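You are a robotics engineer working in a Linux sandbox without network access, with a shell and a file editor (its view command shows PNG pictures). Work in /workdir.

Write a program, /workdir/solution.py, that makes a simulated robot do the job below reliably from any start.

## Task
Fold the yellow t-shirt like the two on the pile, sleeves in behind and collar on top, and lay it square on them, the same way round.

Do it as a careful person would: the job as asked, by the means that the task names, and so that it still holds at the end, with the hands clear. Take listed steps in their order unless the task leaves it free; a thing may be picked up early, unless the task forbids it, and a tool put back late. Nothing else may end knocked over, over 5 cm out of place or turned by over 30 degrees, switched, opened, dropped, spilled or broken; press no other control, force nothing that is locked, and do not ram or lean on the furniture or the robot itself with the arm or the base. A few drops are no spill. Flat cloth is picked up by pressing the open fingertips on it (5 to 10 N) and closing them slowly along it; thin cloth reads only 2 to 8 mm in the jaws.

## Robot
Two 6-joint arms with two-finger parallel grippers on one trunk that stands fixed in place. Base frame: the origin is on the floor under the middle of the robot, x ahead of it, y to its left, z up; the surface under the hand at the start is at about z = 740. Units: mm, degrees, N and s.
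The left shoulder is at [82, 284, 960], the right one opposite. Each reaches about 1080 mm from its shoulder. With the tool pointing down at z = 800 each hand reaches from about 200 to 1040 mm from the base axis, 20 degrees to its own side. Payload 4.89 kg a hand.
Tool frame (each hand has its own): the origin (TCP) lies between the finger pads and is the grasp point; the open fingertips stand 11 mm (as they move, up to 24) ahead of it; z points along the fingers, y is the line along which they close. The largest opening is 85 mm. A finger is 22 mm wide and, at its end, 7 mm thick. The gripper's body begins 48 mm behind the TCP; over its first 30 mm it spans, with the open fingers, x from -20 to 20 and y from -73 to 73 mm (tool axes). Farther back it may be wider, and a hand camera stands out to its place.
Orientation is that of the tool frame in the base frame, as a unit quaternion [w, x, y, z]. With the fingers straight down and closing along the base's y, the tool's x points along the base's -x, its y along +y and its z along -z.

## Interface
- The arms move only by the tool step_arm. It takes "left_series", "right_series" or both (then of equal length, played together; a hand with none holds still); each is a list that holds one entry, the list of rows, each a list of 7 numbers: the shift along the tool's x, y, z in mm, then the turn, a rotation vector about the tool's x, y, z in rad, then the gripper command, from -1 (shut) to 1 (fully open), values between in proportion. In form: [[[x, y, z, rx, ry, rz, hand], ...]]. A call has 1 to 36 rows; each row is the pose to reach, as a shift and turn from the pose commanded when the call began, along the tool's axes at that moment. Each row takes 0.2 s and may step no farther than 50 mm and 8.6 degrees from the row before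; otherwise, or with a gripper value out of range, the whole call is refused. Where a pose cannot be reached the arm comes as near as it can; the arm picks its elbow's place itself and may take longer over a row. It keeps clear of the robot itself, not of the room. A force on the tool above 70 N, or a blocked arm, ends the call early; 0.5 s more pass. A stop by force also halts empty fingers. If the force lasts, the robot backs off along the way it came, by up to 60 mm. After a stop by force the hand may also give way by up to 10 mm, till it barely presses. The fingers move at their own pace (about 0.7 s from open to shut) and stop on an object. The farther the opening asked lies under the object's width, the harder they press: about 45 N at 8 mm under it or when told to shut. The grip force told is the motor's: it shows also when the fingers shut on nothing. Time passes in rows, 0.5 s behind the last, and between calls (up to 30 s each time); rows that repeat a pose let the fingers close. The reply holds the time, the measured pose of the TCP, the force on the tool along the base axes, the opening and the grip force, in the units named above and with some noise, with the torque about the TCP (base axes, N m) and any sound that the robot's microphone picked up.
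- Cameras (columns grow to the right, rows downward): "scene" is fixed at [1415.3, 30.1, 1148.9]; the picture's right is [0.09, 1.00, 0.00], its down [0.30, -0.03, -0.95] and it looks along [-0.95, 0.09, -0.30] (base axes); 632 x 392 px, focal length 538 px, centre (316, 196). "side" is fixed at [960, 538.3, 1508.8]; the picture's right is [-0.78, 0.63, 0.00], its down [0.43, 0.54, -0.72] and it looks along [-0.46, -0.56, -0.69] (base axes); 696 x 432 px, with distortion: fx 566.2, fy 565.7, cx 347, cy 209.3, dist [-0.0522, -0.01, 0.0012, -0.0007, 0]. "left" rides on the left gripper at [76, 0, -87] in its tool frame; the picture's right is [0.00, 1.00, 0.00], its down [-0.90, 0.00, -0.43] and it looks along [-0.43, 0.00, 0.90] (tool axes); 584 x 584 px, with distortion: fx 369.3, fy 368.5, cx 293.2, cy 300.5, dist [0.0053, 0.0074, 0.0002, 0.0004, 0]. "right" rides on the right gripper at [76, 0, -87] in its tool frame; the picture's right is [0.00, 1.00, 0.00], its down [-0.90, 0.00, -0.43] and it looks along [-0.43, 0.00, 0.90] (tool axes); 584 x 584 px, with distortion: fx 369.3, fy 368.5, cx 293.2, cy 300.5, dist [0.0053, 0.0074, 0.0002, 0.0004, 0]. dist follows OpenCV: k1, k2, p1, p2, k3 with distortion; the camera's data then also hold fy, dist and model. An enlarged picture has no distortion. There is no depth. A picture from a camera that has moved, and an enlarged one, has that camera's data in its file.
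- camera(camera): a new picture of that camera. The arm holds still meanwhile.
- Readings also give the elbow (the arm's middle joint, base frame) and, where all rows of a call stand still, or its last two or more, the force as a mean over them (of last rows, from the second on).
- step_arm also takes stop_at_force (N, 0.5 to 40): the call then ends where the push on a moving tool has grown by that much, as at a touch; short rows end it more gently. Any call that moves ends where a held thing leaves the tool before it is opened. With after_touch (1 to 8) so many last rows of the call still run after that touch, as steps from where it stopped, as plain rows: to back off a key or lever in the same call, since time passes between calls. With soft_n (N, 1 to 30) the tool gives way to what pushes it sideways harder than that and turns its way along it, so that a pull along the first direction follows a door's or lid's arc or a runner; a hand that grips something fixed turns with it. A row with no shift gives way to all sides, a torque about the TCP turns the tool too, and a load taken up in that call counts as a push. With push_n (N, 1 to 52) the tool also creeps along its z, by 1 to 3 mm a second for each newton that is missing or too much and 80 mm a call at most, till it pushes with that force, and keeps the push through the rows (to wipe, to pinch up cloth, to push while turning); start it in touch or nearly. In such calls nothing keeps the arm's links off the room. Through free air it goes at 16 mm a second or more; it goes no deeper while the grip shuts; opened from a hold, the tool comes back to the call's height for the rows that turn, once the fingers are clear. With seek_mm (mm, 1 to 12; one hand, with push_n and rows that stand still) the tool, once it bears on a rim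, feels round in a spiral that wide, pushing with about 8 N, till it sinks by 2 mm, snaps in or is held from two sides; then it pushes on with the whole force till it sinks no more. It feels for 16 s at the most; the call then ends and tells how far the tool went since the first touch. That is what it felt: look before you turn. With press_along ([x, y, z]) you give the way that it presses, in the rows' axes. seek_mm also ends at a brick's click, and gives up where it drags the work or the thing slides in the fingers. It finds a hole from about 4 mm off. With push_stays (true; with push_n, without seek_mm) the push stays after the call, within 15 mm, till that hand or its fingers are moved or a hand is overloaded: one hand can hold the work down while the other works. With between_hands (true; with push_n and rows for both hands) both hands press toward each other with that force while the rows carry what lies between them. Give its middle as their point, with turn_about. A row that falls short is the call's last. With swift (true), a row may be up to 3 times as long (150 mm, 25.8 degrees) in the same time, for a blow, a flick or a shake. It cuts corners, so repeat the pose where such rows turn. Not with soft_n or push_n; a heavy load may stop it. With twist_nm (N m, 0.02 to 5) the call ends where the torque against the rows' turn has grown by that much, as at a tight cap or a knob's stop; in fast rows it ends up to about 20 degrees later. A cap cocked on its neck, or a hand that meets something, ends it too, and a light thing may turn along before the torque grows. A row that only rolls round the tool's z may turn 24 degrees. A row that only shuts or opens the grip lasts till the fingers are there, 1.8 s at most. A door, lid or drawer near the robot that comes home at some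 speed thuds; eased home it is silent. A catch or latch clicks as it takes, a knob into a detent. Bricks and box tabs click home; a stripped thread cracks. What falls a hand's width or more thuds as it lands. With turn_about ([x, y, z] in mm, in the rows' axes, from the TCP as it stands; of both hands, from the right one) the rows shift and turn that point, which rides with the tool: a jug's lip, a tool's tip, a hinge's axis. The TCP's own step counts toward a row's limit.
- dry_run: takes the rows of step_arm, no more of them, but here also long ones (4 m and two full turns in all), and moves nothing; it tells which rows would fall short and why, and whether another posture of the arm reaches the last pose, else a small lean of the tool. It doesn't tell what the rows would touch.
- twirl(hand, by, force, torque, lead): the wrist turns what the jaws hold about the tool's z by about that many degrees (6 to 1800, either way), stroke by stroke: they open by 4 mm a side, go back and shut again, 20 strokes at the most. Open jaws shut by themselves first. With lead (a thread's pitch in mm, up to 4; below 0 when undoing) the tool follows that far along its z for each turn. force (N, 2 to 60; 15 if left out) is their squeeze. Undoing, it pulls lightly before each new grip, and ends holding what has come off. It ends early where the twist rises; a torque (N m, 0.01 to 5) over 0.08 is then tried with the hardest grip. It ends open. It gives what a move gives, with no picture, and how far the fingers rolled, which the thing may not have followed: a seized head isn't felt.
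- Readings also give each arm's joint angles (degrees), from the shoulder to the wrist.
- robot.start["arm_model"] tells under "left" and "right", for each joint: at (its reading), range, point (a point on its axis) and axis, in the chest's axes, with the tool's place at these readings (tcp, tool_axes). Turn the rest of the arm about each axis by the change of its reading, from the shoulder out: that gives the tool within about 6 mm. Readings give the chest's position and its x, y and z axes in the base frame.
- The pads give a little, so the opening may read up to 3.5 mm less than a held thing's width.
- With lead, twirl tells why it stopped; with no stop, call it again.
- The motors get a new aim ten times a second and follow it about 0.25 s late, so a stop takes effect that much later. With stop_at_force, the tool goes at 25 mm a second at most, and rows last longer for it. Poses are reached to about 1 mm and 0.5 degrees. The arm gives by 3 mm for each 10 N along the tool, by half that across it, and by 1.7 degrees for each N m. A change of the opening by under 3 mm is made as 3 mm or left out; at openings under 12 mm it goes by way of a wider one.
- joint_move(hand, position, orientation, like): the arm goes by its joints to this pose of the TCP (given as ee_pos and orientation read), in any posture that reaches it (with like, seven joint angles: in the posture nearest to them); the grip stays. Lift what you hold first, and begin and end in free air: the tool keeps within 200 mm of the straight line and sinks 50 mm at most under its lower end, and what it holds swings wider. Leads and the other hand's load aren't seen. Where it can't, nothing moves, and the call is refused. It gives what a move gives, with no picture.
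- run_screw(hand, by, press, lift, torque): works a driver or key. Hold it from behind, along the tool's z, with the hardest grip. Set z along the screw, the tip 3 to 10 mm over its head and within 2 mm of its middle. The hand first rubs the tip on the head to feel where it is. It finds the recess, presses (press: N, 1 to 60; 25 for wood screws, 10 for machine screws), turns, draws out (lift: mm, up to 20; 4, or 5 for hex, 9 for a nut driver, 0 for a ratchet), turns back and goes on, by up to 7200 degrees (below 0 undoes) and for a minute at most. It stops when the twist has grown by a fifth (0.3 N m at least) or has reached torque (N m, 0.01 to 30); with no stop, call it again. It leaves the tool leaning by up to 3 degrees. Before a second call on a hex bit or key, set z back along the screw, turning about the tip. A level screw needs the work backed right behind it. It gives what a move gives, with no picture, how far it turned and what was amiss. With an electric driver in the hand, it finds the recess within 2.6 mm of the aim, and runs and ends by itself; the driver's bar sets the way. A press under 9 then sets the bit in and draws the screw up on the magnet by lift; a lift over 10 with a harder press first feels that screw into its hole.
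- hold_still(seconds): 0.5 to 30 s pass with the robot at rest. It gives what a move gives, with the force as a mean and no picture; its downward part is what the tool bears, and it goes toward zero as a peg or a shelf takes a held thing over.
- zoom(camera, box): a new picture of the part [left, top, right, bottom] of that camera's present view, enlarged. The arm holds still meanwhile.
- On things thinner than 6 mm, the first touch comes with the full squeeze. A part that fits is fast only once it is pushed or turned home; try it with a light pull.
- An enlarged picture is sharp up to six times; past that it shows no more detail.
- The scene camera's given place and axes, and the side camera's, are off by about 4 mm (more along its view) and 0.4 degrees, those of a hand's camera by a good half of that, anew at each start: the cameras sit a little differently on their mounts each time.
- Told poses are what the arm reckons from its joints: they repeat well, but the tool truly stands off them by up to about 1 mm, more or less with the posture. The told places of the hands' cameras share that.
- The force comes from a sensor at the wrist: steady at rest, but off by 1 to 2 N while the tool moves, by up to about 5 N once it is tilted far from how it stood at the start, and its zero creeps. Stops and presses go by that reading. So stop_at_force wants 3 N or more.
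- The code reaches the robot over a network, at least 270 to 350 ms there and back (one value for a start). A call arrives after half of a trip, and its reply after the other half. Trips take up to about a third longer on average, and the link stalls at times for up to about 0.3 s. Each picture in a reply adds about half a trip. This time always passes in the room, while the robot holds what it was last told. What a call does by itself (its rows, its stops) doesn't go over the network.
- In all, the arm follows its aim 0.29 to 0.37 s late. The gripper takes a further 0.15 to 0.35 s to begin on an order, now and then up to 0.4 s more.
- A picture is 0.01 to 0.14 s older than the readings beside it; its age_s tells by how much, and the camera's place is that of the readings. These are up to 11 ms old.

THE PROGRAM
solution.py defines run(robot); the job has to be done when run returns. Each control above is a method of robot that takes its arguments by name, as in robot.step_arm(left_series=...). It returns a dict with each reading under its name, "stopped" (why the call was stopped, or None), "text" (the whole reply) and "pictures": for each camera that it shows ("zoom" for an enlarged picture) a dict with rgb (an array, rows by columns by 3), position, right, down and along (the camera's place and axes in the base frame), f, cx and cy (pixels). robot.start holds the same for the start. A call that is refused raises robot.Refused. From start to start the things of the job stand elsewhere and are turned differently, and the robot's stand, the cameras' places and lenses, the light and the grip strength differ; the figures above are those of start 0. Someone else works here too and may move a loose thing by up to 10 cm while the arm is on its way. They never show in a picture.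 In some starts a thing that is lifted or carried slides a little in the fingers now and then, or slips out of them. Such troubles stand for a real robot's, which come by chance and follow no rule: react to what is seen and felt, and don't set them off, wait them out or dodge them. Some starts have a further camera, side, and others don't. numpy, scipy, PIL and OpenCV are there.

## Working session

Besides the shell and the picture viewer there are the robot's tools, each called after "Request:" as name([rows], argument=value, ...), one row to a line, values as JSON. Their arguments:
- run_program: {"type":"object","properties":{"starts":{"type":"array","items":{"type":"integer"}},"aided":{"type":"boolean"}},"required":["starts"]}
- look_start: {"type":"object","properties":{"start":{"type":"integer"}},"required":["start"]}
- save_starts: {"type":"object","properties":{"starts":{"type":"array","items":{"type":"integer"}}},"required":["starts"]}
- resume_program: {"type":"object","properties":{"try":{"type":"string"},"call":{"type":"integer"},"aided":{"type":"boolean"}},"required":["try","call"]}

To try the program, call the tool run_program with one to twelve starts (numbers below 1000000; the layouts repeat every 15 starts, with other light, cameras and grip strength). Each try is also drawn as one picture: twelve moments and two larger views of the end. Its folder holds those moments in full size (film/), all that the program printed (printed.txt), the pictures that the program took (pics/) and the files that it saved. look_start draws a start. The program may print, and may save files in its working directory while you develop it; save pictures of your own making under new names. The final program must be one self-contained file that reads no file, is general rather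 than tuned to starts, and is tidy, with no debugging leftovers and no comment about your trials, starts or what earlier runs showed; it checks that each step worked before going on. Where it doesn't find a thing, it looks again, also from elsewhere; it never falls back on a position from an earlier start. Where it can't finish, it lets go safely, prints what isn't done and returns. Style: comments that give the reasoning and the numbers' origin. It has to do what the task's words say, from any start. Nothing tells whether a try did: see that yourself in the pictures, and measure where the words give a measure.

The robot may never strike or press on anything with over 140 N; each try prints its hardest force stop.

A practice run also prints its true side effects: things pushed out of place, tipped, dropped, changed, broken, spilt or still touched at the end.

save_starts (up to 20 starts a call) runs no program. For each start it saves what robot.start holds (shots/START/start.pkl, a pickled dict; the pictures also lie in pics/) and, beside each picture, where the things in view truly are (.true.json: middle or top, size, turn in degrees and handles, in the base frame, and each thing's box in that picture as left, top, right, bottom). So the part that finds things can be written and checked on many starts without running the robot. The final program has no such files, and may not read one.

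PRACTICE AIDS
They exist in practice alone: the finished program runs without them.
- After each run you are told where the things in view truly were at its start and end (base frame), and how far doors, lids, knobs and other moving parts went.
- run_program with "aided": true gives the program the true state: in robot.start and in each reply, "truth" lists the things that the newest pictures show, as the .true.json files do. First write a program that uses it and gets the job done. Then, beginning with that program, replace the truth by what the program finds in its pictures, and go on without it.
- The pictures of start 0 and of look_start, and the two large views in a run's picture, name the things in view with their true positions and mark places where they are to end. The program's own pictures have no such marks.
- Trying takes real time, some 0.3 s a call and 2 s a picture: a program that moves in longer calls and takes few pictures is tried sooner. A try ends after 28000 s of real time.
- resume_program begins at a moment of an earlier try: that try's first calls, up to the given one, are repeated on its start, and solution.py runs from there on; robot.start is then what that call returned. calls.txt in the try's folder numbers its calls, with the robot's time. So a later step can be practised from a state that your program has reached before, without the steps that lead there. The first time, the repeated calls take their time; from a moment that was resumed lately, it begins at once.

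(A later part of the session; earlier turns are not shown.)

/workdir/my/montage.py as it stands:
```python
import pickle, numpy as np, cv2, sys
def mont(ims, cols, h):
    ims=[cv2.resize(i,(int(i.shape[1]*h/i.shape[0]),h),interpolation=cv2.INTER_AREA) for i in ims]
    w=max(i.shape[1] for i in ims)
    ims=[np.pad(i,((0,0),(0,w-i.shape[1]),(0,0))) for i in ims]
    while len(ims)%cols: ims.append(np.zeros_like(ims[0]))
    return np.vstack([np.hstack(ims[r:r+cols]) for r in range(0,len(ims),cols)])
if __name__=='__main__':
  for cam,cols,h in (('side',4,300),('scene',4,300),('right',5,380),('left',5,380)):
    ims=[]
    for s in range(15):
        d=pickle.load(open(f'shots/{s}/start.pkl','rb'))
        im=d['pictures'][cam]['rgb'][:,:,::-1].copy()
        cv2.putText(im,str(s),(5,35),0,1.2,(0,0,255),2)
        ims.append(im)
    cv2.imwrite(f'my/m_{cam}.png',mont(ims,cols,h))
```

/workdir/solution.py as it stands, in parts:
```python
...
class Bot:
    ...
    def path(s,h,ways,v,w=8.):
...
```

View /workdir/my/v.png

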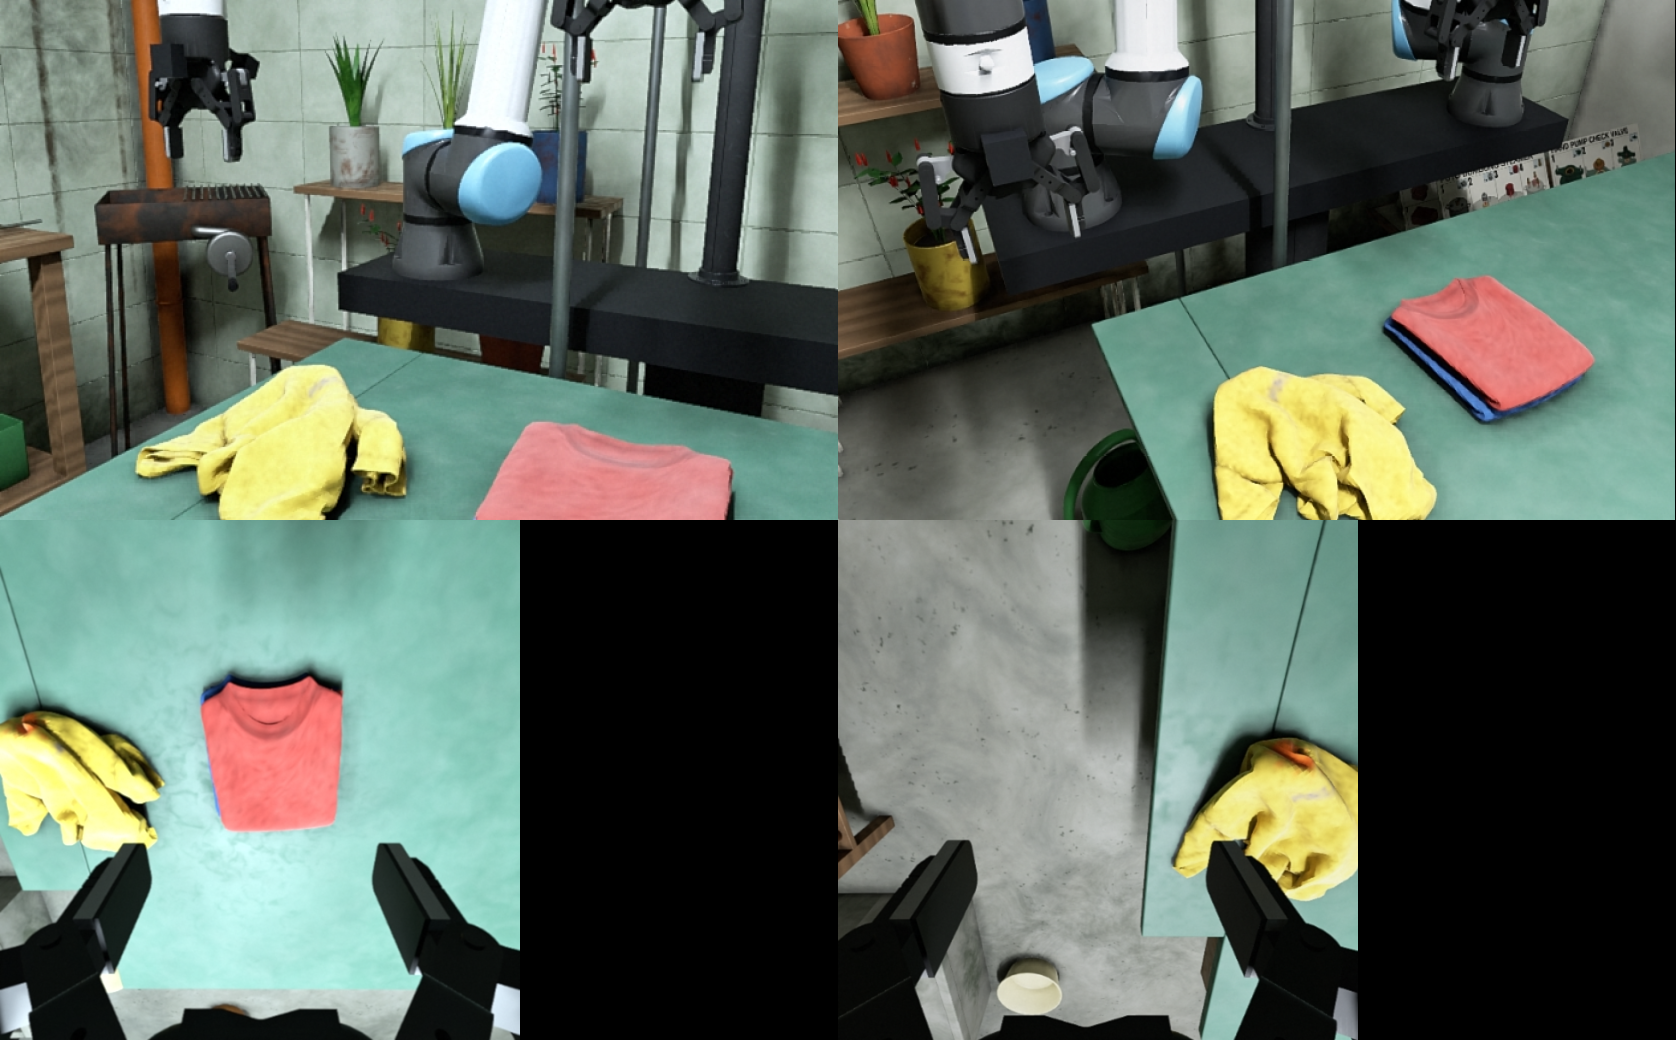

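Request:
save_starts(starts=[15,16,17,18,19,20,21,22,23,24,25,26,27,28,29,30,32,35,40,41])

```text
shots/15: start.pkl, pics/000_scene.true.json, pics/000_right.true.json, pics/000_left.true.json, pics/000_side.true.json
shots/16: start.pkl, pics/000_scene.true.json, pics/000_right.true.json, pics/000_left.true.json, pics/000_side.true.json
shots/17: start.pkl, pics/000_scene.true.json, pics/000_right.true.json, pics/000_left.true.json, pics/000_side.true.json
shots/18: start.pkl, pics/000_scene.true.json, pics/000_right.true.json, pics/000_left.true.json, pics/000_side.true.json
shots/19: start.pkl, pics/000_scene.true.json, pics/000_right.true.json, pics/000_left.true.json, pics/000_side.true.json
shots/20: start.pkl, pics/000_scene.true.json, pics/000_right.true.json, pics/000_left.true.json, pics/000_side.true.json
shots/21: start.pkl, pics/000_scene.true.json, pics/000_right.true.json, pics/000_left.true.json, pics/000_side.true.json
shots/22: start.pkl, pics/000_scene.true.json, pics/000_right.true.json, pics/000_left.true.json, pics/000_side.true.json
shots/23: start.pkl, pics/000_scene.true.json, pics/000_right.true.json, pics/000_left.true.json, pics/000_side.true.json
shots/24: start.pkl, pics/000_scene.true.json, pics/000_right.true.json, pics/000_left.true.json, pics/000_side.true.json
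shots/25: start.pkl, pics/000_scene.true.json, pics/000_right.true.json, pics/000_left.true.json, pics/000_side.true.json
shots/26: start.pkl, pics/000_scene.true.json, pics/000_right.true.json, pics/000_left.true.json, pics/000_side.true.json
shots/27: start.pkl, pics/000_scene.true.json, pics/000_right.true.json, pics/000_left.true.json, pics/000_side.true.json
shots/28: start.pkl, pics/000_scene.true.json, pics/000_right.true.json, pics/000_left.true.json, pics/000_side.true.json
shots/29: start.pkl, pics/000_scene.true.json, pics/000_right.true.json, pics/000_left.true.json, pics/000_side.true.json
shots/30: start.pkl, pics/000_scene.true.json, pics/000_right.true.json, pics/000_left.true.json, pics/000_side.true.json
shots/32: start.pkl, pics/000_scene.true.json, pics/000_right.true.json, pics/000_left.true.json, pics/000_side.true.json
shots/35: start.pkl, pics/000_scene.true.json, pics/000_right.true.json, pics/000_left.true.json, pics/000_side.true.json
shots/40: start.pkl, pics/000_scene.true.json, pics/000_right.true.json, pics/000_left.true.json, pics/000_side.true.json
shots/41: start.pkl, pics/000_scene.true.json, pics/000_right.true.json, pics/000_left.true.json, pics/000_side.true.json
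```

```bash
cd /workdir; python3 -c "
import pickle, json, glob
for s in [0,15,30,2,17,32,5,20,35,6,21,10,25,40,1,16]:
    d=pickle.load(open(f'shots/{s}/start.pkl','rb'))
    seen={}
    for f in glob.glob(f'shots/{s}/pics/*.true.json'):
        for t in json.load(open(f))['things']: seen[t['name']]=t
    p=d['pictures']
    print(s, d['left_ee_pos'], d['right_ee_pos'], list(p), p['scene']['position'], p['left']['f'],p['left']['rgb'].shape,p['left']['cx'],p['left']['cy'], seen['yellow t-shirt']['centre'],seen['yellow t-shirt']['own_corners'][2], seen.get('folded red t-shirt',{}).get('centre'))
"
```

```text
0 [633.3, 375.9, 1078.1] [529.7, -184.3, 1041.7] ['scene', 'right', 'left', 'side'] [1415.3   30.1 1148.9] 369.3 (584, 584, 3) 293.2 300.5 [801.0, 66.0, 762.0] [782.0, -23.0, 741.0] [839.0, -186.0, 771.0]
15 [549.3, 236.7, 1016.5] [554.8, -230.0, 1015.8] ['scene', 'right', 'left', 'side'] [1283.8  365.8 1115.2] 369.3 (584, 584, 3) 293.2 300.5 [801.0, 66.0, 762.0] [782.0, -23.0, 741.0] [839.0, -186.0, 771.0]
30 [561.2, 297.6, 1056.3] [538.2, -158.7, 1078.5] ['scene', 'right', 'left', 'side'] [ 832.3 -596.1 1242.9] 369.3 (584, 584, 3) 293.2 300.5 [801.0, 66.0, 762.0] [782.0, -23.0, 741.0] [839.0, -186.0, 771.0]
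2 [582.3, 214.4, 1076.1] [635.7, -391.0, 1053.6] ['scene', 'right', 'left', 'side'] [1383.1   49.5 1130.9] 369.3 (584, 584, 3) 293.2 300.5 [703.0, -82.0, 762.0] [710.0, -173.0, 741.0] [740.0, -361.0, 771.0]
17 [579.2, 242.6, 1016.3] [564.6, -275.9, 1067.7] ['scene', 'right', 'left', 'side'] [1227.7  353.8 1199.1] 369.3 (584, 584, 3) 293.2 300.5 [703.0, -82.0, 762.0] [710.0, -173.0, 741.0] [740.0, -361.0, 771.0]
32 [530.2, 182.9, 1094.5] [606.8, -338.0, 1061.6] ['scene', 'right', 'left', 'side'] [ 227.5 -693.3 1156.1] 369.3 (584, 584, 3) 293.2 300.5 [703.0, -82.0, 762.0] [710.0, -173.0, 741.0] [740.0, -361.0, 771.0]
5 [522.4, 203.3, 1067.2] [512.1, -228.0, 1031.2] ['scene', 'right', 'left', 'side'] [1059.1 -551.9 1164.9] 369.3 (584, 584, 3) 293.2 300.5 [708.0, 26.0, 762.0] [715.0, -65.0, 741.0] [791.0, -253.0, 771.0]
20 [694.5, 376.2, 1021.6] [511.6, -228.2, 1076.3] ['scene', 'right', 'left', 'side'] [1393.1  270.  1111.2] 369.3 (584, 584, 3) 293.2 300.5 [708.0, 26.0, 762.0] [715.0, -65.0, 741.0] [791.0, -253.0, 771.0]
35 [709.4, 383.7, 1025.8] [705.8, -325.7, 998.2] ['scene', 'right', 'left', 'side'] [ 162.5 -597.5 1175.2] 369.3 (584, 584, 3) 293.2 300.5 [708.0, 26.0, 762.0] [715.0, -65.0, 741.0] [791.0, -253.0, 771.0]
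6 [473.2, -26.3, 1105.7] [463.0, -531.1, 1018.5] ['scene', 'right', 'left', 'side'] [1091.   105.4 1087.5] 369.3 (584, 584, 3) 293.2 300.5 [599.0, -295.0, 762.0] [600.0, -204.0, 741.0] [560.0, -9.0, 771.0]
21 [382.1, -65.7, 1104.9] [520.1, -617.4, 1051.9] ['scene', 'right', 'left', 'side'] [ 869.5  245.4 1254.2] 369.3 (584, 584, 3) 293.2 300.5 [599.0, -295.0, 762.0] [600.0, -204.0, 741.0] [560.0, -9.0, 771.0]
10 [629.6, 274.0, 1047.1] [606.6, -280.4, 1038.2] ['scene', 'right', 'left', 'side'] [ 136.5  515.6 1138.3] 369.3 (584, 584, 3) 293.2 300.5 [743.0, 20.0, 766.0] [750.0, -66.0, 741.0] [766.0, -286.0, 771.0]
25 [706.1, 337.4, 1044.0] [533.4, -260.3, 1022.5] ['scene', 'right', 'left', 'side'] [ 994.6 -627.4 1100.8] 369.3 (584, 584, 3) 293.2 300.5 [743.0, 20.0, 766.0] [750.0, -66.0, 741.0] [766.0, -286.0, 771.0]
40 [518.4, 213.5, 1073.9] [530.8, -181.3, 1096.5] ['scene', 'right', 'left', 'side'] [1091.4 -514.4 1108.8] 369.3 (584, 584, 3) 293.2 300.5 [743.0, 20.0, 766.0] [750.0, -66.0, 741.0] [766.0, -286.0, 771.0]
1 [473.7, -27.8, 1105.5] [435.5, -541.6, 1004.7] ['scene', 'right', 'left', 'side'] [1337.5 -500.6 1051.6] 369.3 (584, 584, 3) 293.2 300.5 [752.0, -403.0, 762.0] [755.0, -494.0, 741.0] [778.0, -673.0, 771.0]
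16 [473.8, -19.3, 1105.6] [417.7, -581.2, 1016.3] ['scene', 'right', 'left', 'side'] [ 910.  -969.2 1223.5] 369.3 (584, 584, 3) 293.2 300.5 [752.0, -403.0, 762.0] [755.0, -494.0, 741.0] [778.0, -673.0, 771.0]
```

```bash
cd /workdir; cat > my/core1.py <<'E'
import time, pickle, json
import numpy as np, cv2
from scipy.spatial.transform import Rotation as Rot
A=lambda *a: np.array(a[0] if len(a)==1 else a,float)
HANDS=('left','right')
LOG=open('log.txt','a',buffering=1)
def log(*a): print(*a,file=LOG)
def quat_R(q): return Rot.from_quat([q[1],q[2],q[3],q[0]]).as_matrix()
DOWN=np.diag([-1.,1,-1])
def rz(d): return Rot.from_euler('z',d,degrees=True).as_matrix()
def ry(d): return Rot.from_euler('y',d,degrees=True).as_matrix()
def rx(d): return Rot.from_euler('x',d,degrees=True).as_matrix()
def down(yaw=0,pitch=0): return rz(yaw)@ry(pitch)@DOWN
def unit(v): return v/np.linalg.norm(v)
def tip(w): return -32.8+np.sqrt(57**2-(w/2-6)**2)
def P(xy,z): return A(xy[0],xy[1],z)
def project(p,X):
    d=X-p['position']
    z=d@p['along']; x=d@p['right']/z; y=d@p['down']/z
    r2=x*x+y*y
    if p.get('dist') is not None:
        k1,k2,p1,p2,k3=p['dist']
        g=1+k1*r2+k2*r2**2+k3*r2**3
        x,y=x*g+2*p1*x*y+p2*(r2+2*x*x), y*g+p1*(r2+2*y*y)+2*p2*x*y
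    u=p['cx']+p['f']*x; v=p['cy']+p.get('fy',p['f'])*y
    return np.where((z<1)|(r2>1.6),-1e4,u),v
def ortho(p,c,half=320,res=1.,z=743):
    t=np.arange(half,-half,-res)
    X,Y=np.meshgrid(c[0]+t,c[1]+t,indexing='ij')
    u,v=project(p,np.stack([X,Y,np.full_like(X,z)],-1))
    return cv2.remap(p['rgb'],u.astype('f4'),v.astype('f4'),cv2.INTER_CUBIC)
class Bot:
    def __init__(s,robot):
        s.r=robot; s.last=robot.start; s.cmd={}; s.w={}; s.n=0; s.y=None; s.note(robot.start)
        for h in HANDS:
            s.sync(h); w=s.last[h+'_grip_width']; s.w[h]=0. if w<12 else min(85.,w)
    def note(s,r):
        for t in r.get('truth',[]) or []:
            if 'yellow' in t['name']: s.y=t
            if 'red' in t['name']: s.pile=t
    def pos(s,h): return A(s.last[h+'_ee_pos'])
    def rot(s,h): return quat_R(s.last[h+'_orientation'])
    def sync(s,h): s.cmd[h]=(s.pos(h),s.rot(h))
    def paths(s,ways,v,w=8.):
        """ways: {hand:[(p,R,width[,rows]),...]}; hands reach their k-th waypoint together"""
        cur={h:(*s.cmd[h],s.w[h]) for h in ways}; out={h:[] for h in ways}
        for k in range(max(len(x) for x in ways.values())):
            seg={}; n=1
            for h in ways:
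                q,Q,g,m=(list(ways[h][k])+[None]*4)[:4] if k<len(ways[h]) else [None]*4
                p,R,g0=cur[h]
                q=p if q is None else A(q); Q=R if Q is None else Q; g=g0 if g is None else g
                rv=Rot.from_matrix(R.T@Q).as_rotvec()
                n=max(n,m or 1,int(np.ceil(max(np.linalg.norm(q-p)/v,np.degrees(np.linalg.norm(rv))/w))))
                seg[h]=(p,R,q,rv,g); cur[h]=(q,Q,g)
            for h,(p,R,q,rv,g) in seg.items():
                out[h]+=[(p+(q-p)*i/n,R@Rot.from_rotvec(rv*i/n).as_matrix(),g) for i in range(1,n+1)]
        return out
    def play(s,paths,**kw):
        n=max(len(p) for p in paths.values())
        for i in range(0,n,36):
            args={}
            for h,pa in paths.items():
                p0,R0=s.cmd[h]
                args[h+'_series']=[[[*map(float,R0.T@(p-p0)),*map(float,Rot.from_matrix(R0.T@R).as_rotvec()),float(g/42.5-1)] for p,R,g in pa[i:i+36]]]
            t0=time.time()
            s.last=s.r.step_arm(**args,**kw)
            msg=f"t={s.last['t']:.1f} real={time.time()-t0:.0f} rows={len(pa[i:i+36])}"
            for h,pa in paths.items():
                p,R,g=pa[i:i+36][-1]; s.w[h]=g; s.cmd[h]=(p,R)
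                F=A(s.last[h+'_contact_force'])
                if s.last['stopped'] or 'push_n' in kw or np.linalg.norm(s.pos(h)-p)>2+.4*np.linalg.norm(F): s.sync(h)
                msg+=f" | {h[0]} {s.pos(h).round(1).tolist()} err {(s.pos(h)-p).round(1).tolist()} F={F.tolist()} w={s.last[h+'_grip_width']}"
            log(msg,(s.last['stopped'] or '')[:70])
            if s.last['stopped']: break
        return s.last
    def go(s,v=48,left=None,right=None,wr=8.,**kw):
        return s.play(s.paths({h:x for h,x in (('left',left),('right',right)) if x},v,wr),**kw)
    def pic(s,c,tag='',centre=None):
        r=s.r.camera(camera=c); s.last=r; s.note(r)
        p=r['pictures'][c]
        if s.y: log('pic',c,tag,{k:s.y[k] for k in('own_corners','neck','top_z','lies_open')})
        if tag:
            s.n+=1
            pickle.dump({'pic':{**p,'rgb':cv2.imencode('.png',p['rgb'])[1]},'truth':s.y,'read':{k:v for k,v in r.items() if k not in('pictures','truth')}},open(f'p{s.n:02d}_{tag}.pkl','wb'))
            if centre is not None: cv2.imwrite(f'o{s.n:02d}_{tag}.jpg',ortho(p,centre)[:,:,::-1])
        return p
def pinch_rows(xy,R,w0,z0,press=2.,step=9.,settle=1):
    """waypoints: come down open, close following the fingertip arc"""
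    zt=R[:,2]; at=lambda w,dz:P(xy,z0+dz)-zt*tip(w)
    out=[(at(w0,45),R,w0),(at(w0,12),R,w0),(at(w0,-press),R,w0)]+[(at(w0,-press-.05*(k+1)),R,w0) for k in range(settle)]
    ws=np.linspace(w0,0,int(np.ceil(w0/step))+1)[1:]
    for k,w in enumerate(ws): out.append((at(max(w,12),-press-.06*(k%2)),R,w))
    out.append((at(12,-press+.1),R,0))
    return out
E
python3 - <<'E'
import pickle,glob,os
m={}
for d in glob.glob('/workdir/shots/*'):
    s=pickle.load(open(d+'/start.pkl','rb'))
    m[tuple(round(float(v)) for v in s['pictures']['scene']['position'])]=int(os.path.basename(d))
open('/workdir/my/ids.py','w').write('IDS='+repr(m)+'''
def start_id(robot):
    p=robot.start['pictures']['scene']['position']
    return min(IDS.items(),key=lambda kv:np.linalg.norm(A(kv[0])-p))[1]
''')
E
cat > my/e3.py <<'E'
EDGE={0:(80,255),2:(-70,215),5:(30,200),10:(20,200),11:(30,205),14:(40,205)}
VAR={0:('across','toward'),15:('along','away'),2:('across','away'),17:('along','toward'),5:('across','toward'),20:('along','away'),
     10:('across','away'),25:('along','toward'),11:('across','toward'),14:('along','away'),29:('across','away')}
def look(b,c,tag):
    b.go(left=[(A(330,480,1150),down(0),85)],right=[(A(c[0]-60,c[1],1270),down(0,14),85)])
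    b.pic('right',tag,c)
def run(robot):
    b=Bot(robot); sid=start_id(robot); log('start',sid)
    if sid==6:
        b.go(left=[(A(520,100,1150),down(0))],right=[(A(520,-550,1150),down(0))])
        for h,sg in(('left',1),('right',-1)):
            p=b.pos(h)
            for yaw,pit in((-90*sg,-50),(-140*sg,-60),(-140*sg,-100)):
                b.go(**{h:[(p,down(yaw,pit))]}); b.pic(h,'room')
            b.go(**{h:[(p,down(-90*sg,-50)),(p,down(0,0))]})
        for w in(85,70,55,40,25,0):
            b.go(right=[(A(480,-420+130*0,800),down(0),w)] if 0 else [(A(380,-300,790),down(0),w),(A(380,-300,748+tip(w)),down(0),w)])
            b.go(right=[(A(380,-300,735+tip(w)),None)],stop_at_force=4,v=5)
            r=robot.hold_still(seconds=.6); log('touch',w,r['right_ee_pos'],r['right_contact_force'],r['right_grip_width']); b.last=r
        b.go(right=[(A(380,-300,900),down(0),85)])
        return
    grip,lay=VAR[sid]; ye,xe=EDGE[sid%15]
    b.go(left=[(A(450,250,1280),down(0,15))],right=[(A(450,-400,1280),down(0,15))])
    b.pic('left','survey');b.pic('right','survey')
    b.go(left=[(A(500,250,1280),down(0,-15))],right=[(A(500,-400,1280),down(0,-15))])
    b.pic('left','survey');b.pic('right','survey')
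    y=b.y; oc=A(y['own_corners']); c=A(y['centre'])
    b.go(left=[(A(c[0]-150,c[1]+120,1080),down(-20,0))],right=[(A(c[0]-150,c[1]-170,1080),down(20,0))])
    b.pic('left','heap',c);b.pic('right','heap',c)
    sl=sorted([oc[2],oc[3]],key=lambda p:-p[1])
    far=c+(c-(sl[0]+sl[1])/2)*3
    ways={}
    for h,p in zip(HANDS,sl):
        d=unit((far-p)[:2]); yaw=np.degrees(np.arctan2(d[1],d[0]))
        if h=='right': yaw+=5
        if grip=='across':
            ways[h]=pinch_rows(p[:2]+d*22,down(yaw),64,741,2.,11)
        else:
            ways[h]=pinch_rows(p[:2]+d*14,down(yaw+(-90 if h=='left' else 90)),44,741,2.,8)
        ways[h]=[(ways[h][0][0]+A(0,0,80),ways[h][0][1],ways[h][0][2])]+ways[h]
    b.go(**ways)
    yc=ye-290; x0=xe+20; x1=b.pile['centre'][0]-150
    W=lambda h,x,w,z,R=None,g=None:(A(x,yc+(w/2 if h=='left' else -w/2),z),R,g)
    both=lambda f,**kw:b.go(**{h:f(h) for h in HANDS},**kw)
    sg={'left':1,'right':-1}
    Rs=lambda h:down(-60*sg[h]) if grip=='across' else down(0)
    xs=x1+20 if lay=='toward' else x0+0
    both(lambda h:[(b.pos(h)+A(0,0,260),None),W(h,(xs+650)/2,300,1090,Rs(h)),W(h,xs,390,1090)])
    both(lambda h:[W(h,xs,560,1090)],stop_at_force=3,v=10)
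    w=b.pos('left')[1]-b.pos('right')[1]-6
    b.pic('scene','hang')
    d=-1 if lay=='toward' else 1
    xf=x0+70 if lay=='toward' else x1-70
    both(lambda h:[W(h,xs+d*30,w,1010),W(h,xf-d*30,w,790),W(h,xf,w,772),W(h,xf,w,772,None,40),W(h,xf,w+20,860,None,40)],v=40)
    cc=A((x0+x1)/2,yc)
    look(b,cc,'lay1')
    oc=A(b.y['own_corners']); hem=sorted([oc[0],oc[1]],key=lambda p:-p[1]); neck=A(b.y['neck'])
    e=unit((hem[0]-hem[1])[:2]); a=A(-e[1],e[0]); a*=np.sign(a@(neck-hem[0])[:2])
    yaw=np.degrees(np.arctan2(e[1],e[0]))-90
    w0={0:44,2:36,5:44,10:36,11:44,14:52}[sid%15]
    def f(h):
        p=hem[h=='right'][:2]-sg[h]*e*16+a*(w0/2-10)
        r=pinch_rows(p,down(yaw-90*sg[h]),w0,741,2.,8)
        return [(r[0][0]+A(0,0,90),r[0][1],w0)]+r
    both(f)
    w=np.linalg.norm(b.pos('left')-b.pos('right'))
    xh=(b.pos('left')[0]+b.pos('right')[0])/2
    both(lambda h:[W(h,xh+a[0]*120,w,950,down(-90*sg[h])),W(h,x0,w,1170)])
    both(lambda h:[W(h,x0,w+80,1170)],stop_at_force=3,v=10)
    w=b.pos('left')[1]-b.pos('right')[1]-6
    b.pic('scene','hang2')
    xf=x1-10
    Rl=lambda h:ry(30)@down(-90*sg[h])
    both(lambda h:[W(h,x0+30,w,1090),W(h,xf-40,w,800,Rl(h)),W(h,xf,w,770),W(h,xf,w,770,None,30),W(h,xf+25,w,800,None,30),W(h,xf+25,w,880,None,30)],v=40)
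    look(b,cc,'lay2')
    r=robot.zoom(camera='right',box=[120,20,470,370])
E
cat my/core1.py my/ids.py my/e3.py > solution.py; python3 -c "import solution"; rm -f log.txt
```

```text
(no output)
```

Request:
run_program(starts=[0,15,2,17,5,20,10,25,11,14,29,6], aided=true)

```text
start 0: the program ran to its end; ended at 58 s after 24 calls; force stops 0; side effects: none; picture: runs/005_start0/film.png
truly, at the start (base frame, mm): yellow t-shirt middle [801.0, 66.0, 762.0], its own corners (two of the hem, then the upper outer ends) [[767.0, 85.0, 742.0], [749.0, 69.0, 742.0], [782.0, -23.0, 741.0], [730.0, 183.0, 743.0]], the middle of its top edge [817.0, 114.0, 741.0], 27% lying open; folded red t-shirt middle [839.0, -186.0, 771.0], turned -93.0 degrees; folded blue t-shirt middle [849.0, -187.0, 750.0], turned -96.0 degrees
truly, at the end (base frame, mm): yellow t-shirt middle [477.0, -223.0, 746.0], its own corners (two of the hem, then the upper outer ends) [[687.0, -57.0, 747.0], [678.0, -356.0, 742.0], [390.0, -421.0, 747.0], [399.0, -47.0, 745.0]], the middle of its top edge [296.0, -217.0, 742.0], 85% lying open

start 15: the program ran to its end; ended at 72 s after 24 calls; force stops 0; side effects: none; picture: runs/005_start15/film.png
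truly, at the start (base frame, mm): yellow t-shirt middle [801.0, 66.0, 762.0], its own corners (two of the hem, then the upper outer ends) [[767.0, 85.0, 742.0], [749.0, 69.0, 742.0], [782.0, -23.0, 741.0], [730.0, 183.0, 743.0]], the middle of its top edge [817.0, 114.0, 741.0], 27% lying open; folded red t-shirt middle [839.0, -186.0, 771.0], turned -93.0 degrees; folded blue t-shirt middle [849.0, -187.0, 750.0], turned -96.0 degrees
truly, at the end (base frame, mm): yellow t-shirt middle [422.0, -50.0, 756.0], its own corners (two of the hem, then the upper outer ends) [[680.0, -28.0, 762.0], [427.0, -137.0, 744.0], [235.0, -126.0, 747.0], [390.0, 84.0, 742.0]], the middle of its top edge [302.0, 27.0, 746.0], 37% lying open

start 2: the program ran to its end; ended at 55 s after 24 calls; force stops 0; side effects: none; picture: runs/005_start2/film.png
truly, at the start (base frame, mm): yellow t-shirt middle [703.0, -82.0, 762.0], its own corners (two of the hem, then the upper outer ends) [[664.0, -74.0, 742.0], [652.0, -95.0, 741.0], [710.0, -173.0, 741.0], [601.0, 9.0, 743.0]], the middle of its top edge [704.0, -32.0, 741.0], 27% lying open; folded red t-shirt middle [740.0, -361.0, 771.0], turned -90.0 degrees; folded blue t-shirt middle [750.0, -358.0, 750.0], turned -92.0 degrees
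truly, at the end (base frame, mm): yellow t-shirt middle [303.0, -167.0, 742.0], its own corners (two of the hem, then the upper outer ends) [[255.0, -79.0, 681.0], [266.0, -284.0, 747.0], [295.0, -370.0, 746.0], [326.0, -53.0, 599.0]], the middle of its top edge [294.0, -141.0, 742.0], 32% lying open

start 17: the program ran to its end; ended at 68 s after 24 calls; force stops 0; side effects: none; picture: runs/005_start17/film.png
truly, at the start (base frame, mm): yellow t-shirt middle [703.0, -82.0, 762.0], its own corners (two of the hem, then the upper outer ends) [[664.0, -74.0, 742.0], [652.0, -95.0, 741.0], [710.0, -173.0, 741.0], [601.0, 9.0, 743.0]], the middle of its top edge [704.0, -32.0, 741.0], 27% lying open; folded red t-shirt middle [740.0, -361.0, 771.0], turned -90.0 degrees; folded blue t-shirt middle [750.0, -358.0, 750.0], turned -92.0 degrees
truly, at the end (base frame, mm): yellow t-shirt middle [375.0, -376.0, 749.0], its own corners (two of the hem, then the upper outer ends) [[587.0, -219.0, 749.0], [574.0, -499.0, 742.0], [288.0, -531.0, 741.0], [296.0, -215.0, 741.0]], the middle of its top edge [262.0, -382.0, 742.0], 76% lying open

start 5: the program ran to its end; ended at 60 s after 24 calls; force stops 0; side effects: none; picture: runs/005_start5/film.png
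truly, at the start (base frame, mm): yellow t-shirt middle [708.0, 26.0, 762.0], its own corners (two of the hem, then the upper outer ends) [[669.0, 34.0, 742.0], [657.0, 13.0, 742.0], [715.0, -65.0, 741.0], [607.0, 117.0, 743.0]], the middle of its top edge [709.0, 76.0, 741.0], 27% lying open; folded red t-shirt middle [791.0, -253.0, 771.0], turned -112.0 degrees; folded blue t-shirt middle [800.0, -249.0, 750.0], turned -114.0 degrees
truly, at the end (base frame, mm): yellow t-shirt middle [244.0, -241.0, 762.0], its own corners (two of the hem, then the upper outer ends) [[296.0, -73.0, 754.0], [218.0, -353.0, 797.0], [257.0, -441.0, 746.0], [242.0, -88.0, 741.0]], the middle of its top edge [223.0, -228.0, 742.0], 24% lying open

start 20: the program ran to its end; ended at 51 s after 24 calls; force stops 0; side effects: none; picture: runs/005_start20/film.png
truly, at the start (base frame, mm): yellow t-shirt middle [708.0, 26.0, 762.0], its own corners (two of the hem, then the upper outer ends) [[669.0, 34.0, 742.0], [657.0, 13.0, 742.0], [715.0, -65.0, 741.0], [607.0, 117.0, 743.0]], the middle of its top edge [709.0, 76.0, 741.0], 27% lying open; folded red t-shirt middle [791.0, -253.0, 771.0], turned -112.0 degrees; folded blue t-shirt middle [800.0, -249.0, 750.0], turned -114.0 degrees
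truly, at the end (base frame, mm): yellow t-shirt middle [300.0, -399.0, 753.0], its own corners (two of the hem, then the upper outer ends) [[223.0, -219.0, 744.0], [193.0, -458.0, 716.0], [334.0, -566.0, 759.0], [269.0, -220.0, 753.0]], the middle of its top edge [276.0, -403.0, 751.0], 40% lying open

start 10: the program ran to its end; ended at 50 s after 24 calls; force stops 0; side effects: none; picture: runs/005_start10/film.png
truly, at the start (base frame, mm): yellow t-shirt middle [743.0, 20.0, 766.0], its own corners (two of the hem, then the upper outer ends) [[707.0, 34.0, 742.0], [694.0, 14.0, 742.0], [750.0, -66.0, 741.0], [648.0, 110.0, 741.0]], the middle of its top edge [748.0, 75.0, 741.0], 24% lying open; folded red t-shirt middle [766.0, -286.0, 771.0], turned -95.0 degrees; folded blue t-shirt middle [776.0, -287.0, 750.0], turned -97.0 degrees
truly, at the end (base frame, mm): yellow t-shirt middle [280.0, -275.0, 760.0], its own corners (two of the hem, then the upper outer ends) [[238.0, -186.0, 751.0], [285.0, -420.0, 741.0], [313.0, -471.0, 749.0], [276.0, -27.0, 741.0]], the middle of its top edge [304.0, -263.0, 742.0], 28% lying open

start 25: the program ran to its end; ended at 64 s after 24 calls; force stops 0; side effects: none; picture: runs/005_start25/film.png
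truly, at the start (base frame, mm): yellow t-shirt middle [743.0, 20.0, 766.0], its own corners (two of the hem, then the upper outer ends) [[707.0, 34.0, 742.0], [694.0, 14.0, 742.0], [750.0, -66.0, 741.0], [648.0, 110.0, 741.0]], the middle of its top edge [748.0, 75.0, 741.0], 24% lying open; folded red t-shirt middle [766.0, -286.0, 771.0], turned -95.0 degrees; folded blue t-shirt middle [776.0, -287.0, 750.0], turned -97.0 degrees
truly, at the end (base frame, mm): yellow t-shirt middle [504.0, -293.0, 755.0], its own corners (two of the hem, then the upper outer ends) [[602.0, -157.0, 742.0], [580.0, -374.0, 745.0], [573.0, -395.0, 741.0], [285.0, -215.0, 752.0]], the middle of its top edge [487.0, -241.0, 745.0], 37% lying open

start 11: the program ran to its end; ended at 62 s after 24 calls; force stops 0; side effects: none; picture: runs/005_start11/film.png
truly, at the start (base frame, mm): yellow t-shirt middle [736.0, 29.0, 766.0], its own corners (two of the hem, then the upper outer ends) [[699.0, 38.0, 742.0], [688.0, 17.0, 742.0], [753.0, -56.0, 741.0], [631.0, 106.0, 741.0]], the middle of its top edge [735.0, 83.0, 741.0], 24% lying open; folded red t-shirt middle [746.0, -256.0, 771.0], turned -82.0 degrees; folded blue t-shirt middle [757.0, -245.0, 750.0], turned -84.0 degrees
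truly, at the end (base frame, mm): yellow t-shirt middle [380.0, -264.0, 747.0], its own corners (two of the hem, then the upper outer ends) [[590.0, -109.0, 742.0], [588.0, -412.0, 741.0], [266.0, -469.0, 747.0], [299.0, -99.0, 741.0]], the middle of its top edge [221.0, -237.0, 743.0], 84% lying open

start 14: the program ran to its end; ended at 91 s after 25 calls; force stops 0; side effects: none; picture: runs/005_start14/film.png
truly, at the start (base frame, mm): yellow t-shirt middle [774.0, 52.0, 762.0], its own corners (two of the hem, then the upper outer ends) [[738.0, 67.0, 742.0], [722.0, 49.0, 741.0], [764.0, -39.0, 741.0], [695.0, 165.0, 737.0]], the middle of its top edge [784.0, 101.0, 741.0], 27% lying open; folded red t-shirt middle [777.0, -283.0, 771.0], turned -72.0 degrees; folded blue t-shirt middle [786.0, -273.0, 750.0], turned -75.0 degrees
truly, at the end (base frame, mm): yellow t-shirt middle [412.0, -514.0, 758.0], its own corners (two of the hem, then the upper outer ends) [[346.0, -476.0, 742.0], [308.0, -570.0, 773.0], [541.0, -532.0, 764.0], [440.0, -434.0, 741.0]], the middle of its top edge [369.0, -524.0, 771.0], 27% lying open

start 29: the program ran to its end; ended at 55 s after 24 calls; force stops 0; side effects: none; picture: runs/005_start29/film.png
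truly, at the start (base frame, mm): yellow t-shirt middle [774.0, 52.0, 762.0], its own corners (two of the hem, then the upper outer ends) [[738.0, 67.0, 742.0], [722.0, 49.0, 741.0], [764.0, -39.0, 741.0], [695.0, 165.0, 737.0]], the middle of its top edge [784.0, 101.0, 741.0], 27% lying open; folded red t-shirt middle [777.0, -283.0, 771.0], turned -72.0 degrees; folded blue t-shirt middle [786.0, -273.0, 750.0], turned -75.0 degrees
truly, at the end (base frame, mm): yellow t-shirt middle [291.0, -202.0, 757.0], its own corners (two of the hem, then the upper outer ends) [[281.0, -147.0, 742.0], [289.0, -374.0, 742.0], [346.0, -392.0, 748.0], [265.0, 38.0, 729.0]], the middle of its top edge [299.0, -191.0, 742.0], 34% lying open

start 6: the program ran to its end; ended at 58 s after 34 calls; force stops 1, the hardest at 70 N; side effects: none; picture: runs/005_start6/film.png
truly, at the start (base frame, mm): yellow t-shirt middle [599.0, -295.0, 762.0], its own corners (two of the hem, then the upper outer ends) [[636.0, -306.0, 742.0], [650.0, -287.0, 741.0], [600.0, -204.0, 741.0], [691.0, -395.0, 743.0]], the middle of its top edge [593.0, -345.0, 741.0], 27% lying open; folded red t-shirt middle [560.0, -9.0, 771.0], turned 93.0 degrees; folded blue t-shirt middle [548.0, -15.0, 750.0], turned 91.0 degrees
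truly, at the end (base frame, mm): yellow t-shirt middle [599.0, -295.0, 762.0], its own corners (two of the hem, then the upper outer ends) [[636.0, -306.0, 742.0], [650.0, -287.0, 741.0], [600.0, -204.0, 741.0], [691.0, -395.0, 743.0]], the middle of its top edge [593.0, -345.0, 741.0], 27% lying open; folded red t-shirt middle [560.0, -9.0, 771.0], turned 93.0 degrees; folded blue t-shirt middle [548.0, -15.0, 750.0], turned 91.0 degrees
```

```bash
cd /workdir; ls runs/005_start0 runs/005_start0/*/; cat > my/sheet.py <<'E'
import cv2,numpy as np,glob,sys,re
sys.path.insert(0,'/workdir/my')
from montage import mont
def sheet(run,pat,cols,h,starts=None,out='/workdir/my/v.png'):
    ims=[]
    ds=sorted(glob.glob(f'/workdir/runs/{run}_start*'),key=lambda d:int(d.split('start')[-1]))
    for d in ds:
        s=int(d.split('start')[-1])
        if starts and s not in starts: continue
        fs=sorted(sum([glob.glob(f'{d}/**/{p}',recursive=True) for p in pat.split(',')],[]))
        for f in fs:
            im=cv2.imread(f); im=cv2.resize(im,(int(im.shape[1]*h/im.shape[0]),h),interpolation=cv2.INTER_AREA)
            cv2.putText(im,f"{s} {f.split('/')[-1][:-4]}",(4,16),0,.55,(0,0,0),3);cv2.putText(im,f"{s} {f.split('/')[-1][:-4]}",(4,16),0,.55,(255,255,255),1); ims.append(im)
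    cv2.imwrite(out,mont(ims,cols,h))
if __name__=='__main__':
    a=sys.argv; sheet(a[1],a[2],int(a[3]),int(a[4]),[int(x) for x in a[5].split(',')] if len(a)>5 and a[5] else None,*(a[6:7]))
E
python3 my/sheet.py 005 'o*lay*.jpg' 6 320; cat $(find runs/005_start0 -name log.txt) | cut -c1-260;  cat $(find runs/005_start6 -name log.txt) | cut -c1-260
```

```text
runs/005_start0:
calls.txt
film
film.png
log.txt
o05_heap.jpg
o06_heap.jpg
o08_lay1.jpg
o10_lay2.jpg
p01_survey.pkl
p02_survey.pkl
p03_survey.pkl
p04_survey.pkl
p05_heap.pkl
p06_heap.pkl
p07_hang.pkl
p08_lay1.pkl
p09_hang2.pkl
p10_lay2.pkl
pics
printed.txt
solution.py

runs/005_start0/film/:
00_0s.png
01_5s.png
02_16s.png
03_22s.png
04_23s.png
05_28s.png
06_28s.png
07_41s.png
08_46s.png
09_52s.png
10_58s.png
11_58s.png

runs/005_start0/pics/:
000_left.json
000_left.png
000_right.json
000_right.png
000_scene.json
000_scene.png
000_side.json
000_side.png
002_left.json
002_left.png
003_right.json
003_right.png
006_left.json
006_left.png
007_right.json
007_right.png
009_left.json
009_left.png
010_right.json
010_right.png
016_scene.json
016_scene.png
020_right.json
020_right.png
025_scene.json
025_scene.png
029_right.json
029_right.png
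030_zoom.json
030_zoom.png
start 0
t=2.3 real=3 rows=7 | l [450.0, 250.3, 1279.8] err [0.0, 0.3, -0.2] F=[0.1, 0.7, 1.1] w=85.1 | r [449.9, -399.7, 1279.8] err [-0.1, 0.3, -0.2] F=[-1.2, -0.2, 0.2] w=85.1 
pic left survey {'own_corners': [[767.0, 85.0, 742.0], [749.0, 69.0, 742.0], [782.0, -23.0, 741.0], [730.0, 183.0, 743.0]], 'neck': [817.0, 114.0, 741.0], 'top_z': 809.0, 'lies_open': 0.27}
pic right survey {'own_corners': [[767.0, 85.0, 742.0], [749.0, 69.0, 742.0], [782.0, -23.0, 741.0], [730.0, 183.0, 743.0]], 'neck': [817.0, 114.0, 741.0], 'top_z': 809.0, 'lies_open': 0.27}
t=5.1 real=2 rows=4 | l [499.5, 249.8, 1279.7] err [-0.5, -0.2, -0.3] F=[-0.3, -0.6, -0.7] w=85.1 | r [499.4, -399.6, 1280.0] err [-0.6, 0.4, 0.0] F=[0.2, 0.1, -1.6] w=85.1 
pic left survey {'own_corners': [[767.0, 85.0, 742.0], [749.0, 69.0, 742.0], [782.0, -23.0, 741.0], [730.0, 183.0, 743.0]], 'neck': [817.0, 114.0, 741.0], 'top_z': 809.0, 'lies_open': 0.27}
pic right survey {'own_corners': [[767.0, 85.0, 742.0], [749.0, 69.0, 742.0], [782.0, -23.0, 741.0], [730.0, 183.0, 743.0]], 'neck': [817.0, 114.0, 741.0], 'top_z': 809.0, 'lies_open': 0.27}
t=8.9 real=4 rows=9 | l [651.6, 186.3, 1079.9] err [0.6, 0.3, -0.1] F=[-0.1, -0.2, 0.5] w=85.1 | r [651.2, -103.4, 1079.0] err [0.2, 0.6, -1.0] F=[-0.5, -0.5, -0.6] w=85.1 
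pic left heap {'own_corners': [[767.0, 85.0, 742.0], [749.0, 69.0, 742.0], [782.0, -23.0, 741.0], [730.0, 183.0, 743.0]], 'neck': [817.0, 114.0, 741.0], 'top_z': 809.0, 'lies_open': 0.27}
pic right heap {'own_corners': [[767.0, 85.0, 742.0], [749.0, 69.0, 742.0], [782.0, -23.0, 741.0], [730.0, 183.0, 743.0]], 'neck': [817.0, 114.0, 741.0], 'top_z': 809.0, 'lies_open': 0.27}
t=16.4 real=96 rows=18 | l [748.9, 169.8, 766.5] err [1.5, 0.2, 3.2] F=[0.9, 1.1, 6.0] w=4.3 | r [803.4, -16.2, 767.3] err [0.4, 0.4, 4.0] F=[-2.5, 1.8, 9.9] w=5.3 
t=20.6 real=100 rows=16 | l [709.0, -15.3, 1090.6] err [0.0, -0.3, 0.6] F=[-0.5, -0.7, -0.1] w=4.3 | r [709.4, -404.8, 1089.6] err [0.4, 0.2, -0.4] F=[-0.6, 0.9, -0.3] w=5.3 
t=22.4 real=37 rows=9 | l [708.7, -4.2, 1089.4] err [-0.3, -74.2, -0.6] F=[-0.4, -3.2, -0.1] w=4.3 | r [709.1, -416.0, 1089.8] err [0.1, 74.0, -0.2] F=[-0.3, 3.3, -0.9] w=5.3 stopped in row 3 (right hand): the force on the tool changed by as muc
pic scene hang {'own_corners': [[727.0, -127.0, 822.0], [714.0, -399.0, 873.0], [701.0, -431.0, 1069.0], [697.0, 12.0, 1068.0]], 'neck': [735.0, -229.0, 992.0], 'top_z': 1108.0, 'lies_open': 0.14}
t=28.1 real=100 rows=18 | l [345.0, 2.5, 860.7] err [0.0, -0.4, 0.7] F=[0.0, -0.1, -0.5] w=40.3 | r [344.2, -424.6, 860.3] err [-0.8, -1.7, 0.3] F=[-0.5, -0.1, -1.0] w=39.9 
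t=31.5 real=7 rows=12 | l [327.9, 478.5, 1151.8] err [-2.1, -1.5, 1.8] F=[-0.6, -0.1, -0.6] w=85.1 | r [421.0, -210.7, 1270.4] err [-1.0, -0.7, 0.4] F=[-0.5, -0.2, -0.5] w=85.1 
pic right lay1 {'own_corners': [[600.0, -101.0, 747.0], [555.0, -392.0, 742.0], [340.0, -429.0, 748.0], [345.0, 5.0, 745.0]], 'neck': [443.0, -221.0, 746.0], 'top_z': 779.0, 'lies_open': 0.61}
t=41.0 real=59 rows=27 | l [582.8, -114.9, 766.1] err [-2.9, 0.1, 2.8] F=[-2.6, 1.2, 15.2] w=3.6 | r [545.6, -375.6, 766.7] err [0.0, -1.2, 3.4] F=[0.0, 0.6, 6.5] w=4.3 
t=44.2 real=33 rows=11 | l [274.5, -78.6, 1167.4] err [-0.5, -0.3, -2.6] F=[0.0, 0.0, -0.6] w=3.3 | r [274.2, -343.6, 1169.5] err [-0.8, -1.9, -0.5] F=[-0.7, -0.4, -0.1] w=4.0 
t=46.0 real=10 rows=5 | l [274.8, -67.0, 1168.8] err [-0.2, -28.7, -1.2] F=[-0.2, -1.8, -0.3] w=3.3 | r [274.4, -353.8, 1170.0] err [-0.6, 27.9, 0.0] F=[-0.2, 1.8, -0.7] w=4.0 stopped in row 3 (right hand): the force on the tool changed by as muc
pic scene hang2 {'own_corners': [[275.0, -54.0, 1152.0], [275.0, -373.0, 1150.0], [287.0, -411.0, 834.0], [293.0, -77.0, 816.0]], 'neck': [300.0, -224.0, 764.0], 'top_z': 1168.0, 'lies_open': 0.12}
t=52.3 real=48 rows=21 | l [702.6, -66.6, 840.0] err [-1.4, 3.0, -40.0] F=[0.7, 0.6, 0.3] w=30.4 | r [704.7, -352.0, 881.2] err [0.7, -1.6, 1.2] F=[-0.6, -0.4, 1.1] w=30.0 
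t=56.9 real=5 rows=16 | l [327.8, 478.5, 1150.2] err [-2.2, -1.5, 0.2] F=[-0.2, 0.1, -0.2] w=85.1 | r [422.2, -210.9, 1270.4] err [0.2, -0.9, 0.4] F=[-0.8, -0.2, 0.4] w=85.1 
pic right lay2 {'own_corners': [[687.0, -57.0, 747.0], [678.0, -356.0, 742.0], [390.0, -421.0, 747.0], [399.0, -47.0, 745.0]], 'neck': [296.0, -217.0, 742.0], 'top_z': 777.0, 'lies_open': 0.85}
start 6
t=1.7 real=2 rows=4 | l [520.0, 100.7, 1149.8] err [0.0, 0.7, -0.2] F=[-0.2, -0.6, -0.2] w=85.1 | r [519.8, -549.7, 1150.1] err [-0.2, 0.3, 0.1] F=[0.1, 0.6, 0.2] w=85.1 
t=4.4 real=3 rows=13 | l [520.7, 99.7, 1151.2] err [0.7, -1.0, 1.4] F=[1.1, 0.8, 0.2] w=85.1 stopped in row 10 (left hand): the arm was blocked (forearm on somethi
pic left room {'own_corners': [[636.0, -306.0, 742.0], [650.0, -287.0, 741.0], [600.0, -204.0, 741.0], [691.0, -395.0, 743.0]], 'neck': [593.0, -345.0, 741.0], 'top_z': 809.0, 'lies_open': 0.27}
t=7.8 real=4 rows=11 | l [518.8, 101.0, 1152.6] err [-1.2, 0.3, 2.8] F=[3.0, -0.1, -0.3] w=85.1 stopped in row 11 (left hand): the arm was blocked; the commanded pose
pic left room {'own_corners': [[636.0, -306.0, 742.0], [650.0, -287.0, 741.0], [600.0, -204.0, 741.0], [691.0, -395.0, 743.0]], 'neck': [593.0, -345.0, 741.0], 'top_z': 809.0, 'lies_open': 0.27}
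t=9.4 real=2 rows=6 | l [515.4, 101.0, 1157.5] err [-4.6, 0.3, 7.7] F=[3.2, 0.1, -0.5] w=85.1 stopped in row 2 (left hand): the arm was blocked (forearm on somethin
pic left room {'own_corners': [[636.0, -306.0, 742.0], [650.0, -287.0, 741.0], [600.0, -204.0, 741.0], [691.0, -395.0, 743.0]], 'neck': [593.0, -345.0, 741.0], 'top_z': 809.0, 'lies_open': 0.27}
t=11.9 real=2 rows=18 | l [522.5, 101.5, 1150.6] err [2.5, 0.8, 0.8] F=[2.3, 1.0, 0.1] w=85.1 stopped in row 7 (left hand): the arm was blocked (forearm on somethin
t=15.5 real=5 rows=13 | r [519.1, -549.2, 1150.6] err [-0.5, 0.1, 0.4] F=[-0.7, 1.4, 1.5] w=85.1 
pic right room {'own_corners': [[636.0, -306.0, 742.0], [650.0, -287.0, 741.0], [600.0, -204.0, 741.0], [691.0, -395.0, 743.0]], 'neck': [593.0, -345.0, 741.0], 'top_z': 809.0, 'lies_open': 0.27}
t=18.5 real=3 rows=7 | r [520.6, -547.1, 1150.7] err [1.0, 2.2, 0.5] F=[-0.1, -0.2, 2.7] w=85.1 
pic right room {'own_corners': [[636.0, -306.0, 742.0], [650.0, -287.0, 741.0], [600.0, -204.0, 741.0], [691.0, -395.0, 743.0]], 'neck': [593.0, -345.0, 741.0], 'top_z': 809.0, 'lies_open': 0.27}
t=20.3 real=2 rows=6 | r [520.5, -547.1, 1150.4] err [0.9, 2.2, 0.2] F=[-0.4, -0.9, 3.7] w=85.1 
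pic right room {'own_corners': [[636.0, -306.0, 742.0], [650.0, -287.0, 741.0], [600.0, -204.0, 741.0], [691.0, -395.0, 743.0]], 'neck': [593.0, -345.0, 741.0], 'top_z': 809.0, 'lies_open': 0.27}
t=26.1 real=7 rows=22 | r [520.4, -546.7, 1150.8] err [0.8, 2.6, 0.6] F=[-0.2, -1.4, -0.4] w=85.1 
t=29.3 real=5 rows=11 | r [380.0, -297.1, 761.1] err [0.0, 2.9, 2.1] F=[-0.4, 0.2, 0.7] w=85.1 
t=31.1 real=2 rows=4 | r [380.1, -299.6, 750.9] err [0.1, 0.4, 4.9] F=[0.2, -0.2, 1.9] w=85.1 stopped in row 4 (right hand): the force on the tool changed by as muc
touch 85 [379.8, -299.3, 751.1] [-0.5, 0.2, 1.0] 85.1
t=33.8 real=2 rows=2 | r [380.0, -300.1, 764.5] err [0.0, -0.1, 0.2] F=[0.6, 0.6, 0.9] w=70.3 
t=35.4 real=2 rows=3 | r [380.5, -299.8, 756.0] err [0.5, 0.2, 4.7] F=[-0.2, 0.7, 1.6] w=70.3 stopped in row 3 (right hand): the force on the tool changed by as muc
touch 70 [380.4, -299.8, 756.0] [0.0, 0.4, 1.6] 70.3
t=38.2 real=2 rows=2 | r [378.8, -299.8, 768.1] err [-1.2, 0.2, 0.1] F=[0.3, 0.0, 0.9] w=55.1 
t=39.9 real=2 rows=3 | r [379.6, -299.5, 759.8] err [-0.4, 0.5, 4.8] F=[-0.1, 0.5, 1.9] w=55.1 stopped in row 3 (right hand): the force on the tool changed by as muc
touch 55 [379.5, -299.5, 759.8] [-0.1, 0.5, 1.5] 55.1
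t=43.3 real=3 rows=2 | r [379.4, -300.0, 770.8] err [-0.6, 0.0, 0.3] F=[-0.1, -0.4, 0.4] w=40.3 
t=45.0 real=3 rows=3 | r [380.1, -300.3, 762.3] err [0.1, -0.3, 4.8] F=[0.7, 0.1, 3.4] w=40.3 stopped in row 3 (right hand): the force on the tool changed by as muc
touch 40 [380.1, -300.3, 762.4] [0.2, -0.1, 0.9] 40.3
t=47.7 real=1 rows=2 | r [379.9, -300.0, 771.8] err [-0.1, 0.0, -0.0] F=[0.2, 0.0, 0.5] w=25.2 
t=49.4 real=2 rows=3 | r [380.2, -300.0, 763.8] err [0.2, 0.0, 5.0] F=[0.6, 0.1, 1.5] w=25.2 stopped in row 3 (right hand): the force on the tool changed by as muc
touch 25 [380.0, -299.9, 763.8] [0.2, -0.3, 1.0] 25.2
t=52.8 real=3 rows=2 | r [379.4, -299.9, 772.1] err [-0.6, 0.1, 0.2] F=[0.2, -0.1, 0.6] w=0.0 
t=54.4 real=2 rows=3 | r [379.6, -300.2, 763.9] err [-0.4, -0.2, 5.0] F=[0.6, -0.1, 0.4] w=0.0 stopped in row 3 (right hand): the force on the tool passed its limit 
touch 0 [379.6, -300.3, 764.0] [-0.2, 0.5, 1.1] 0.0
t=57.5 real=3 rows=3 | r [379.6, -299.8, 900.0] err [-0.4, 0.2, 0.0] F=[0.3, -0.3, 0.6] w=84.7 
```

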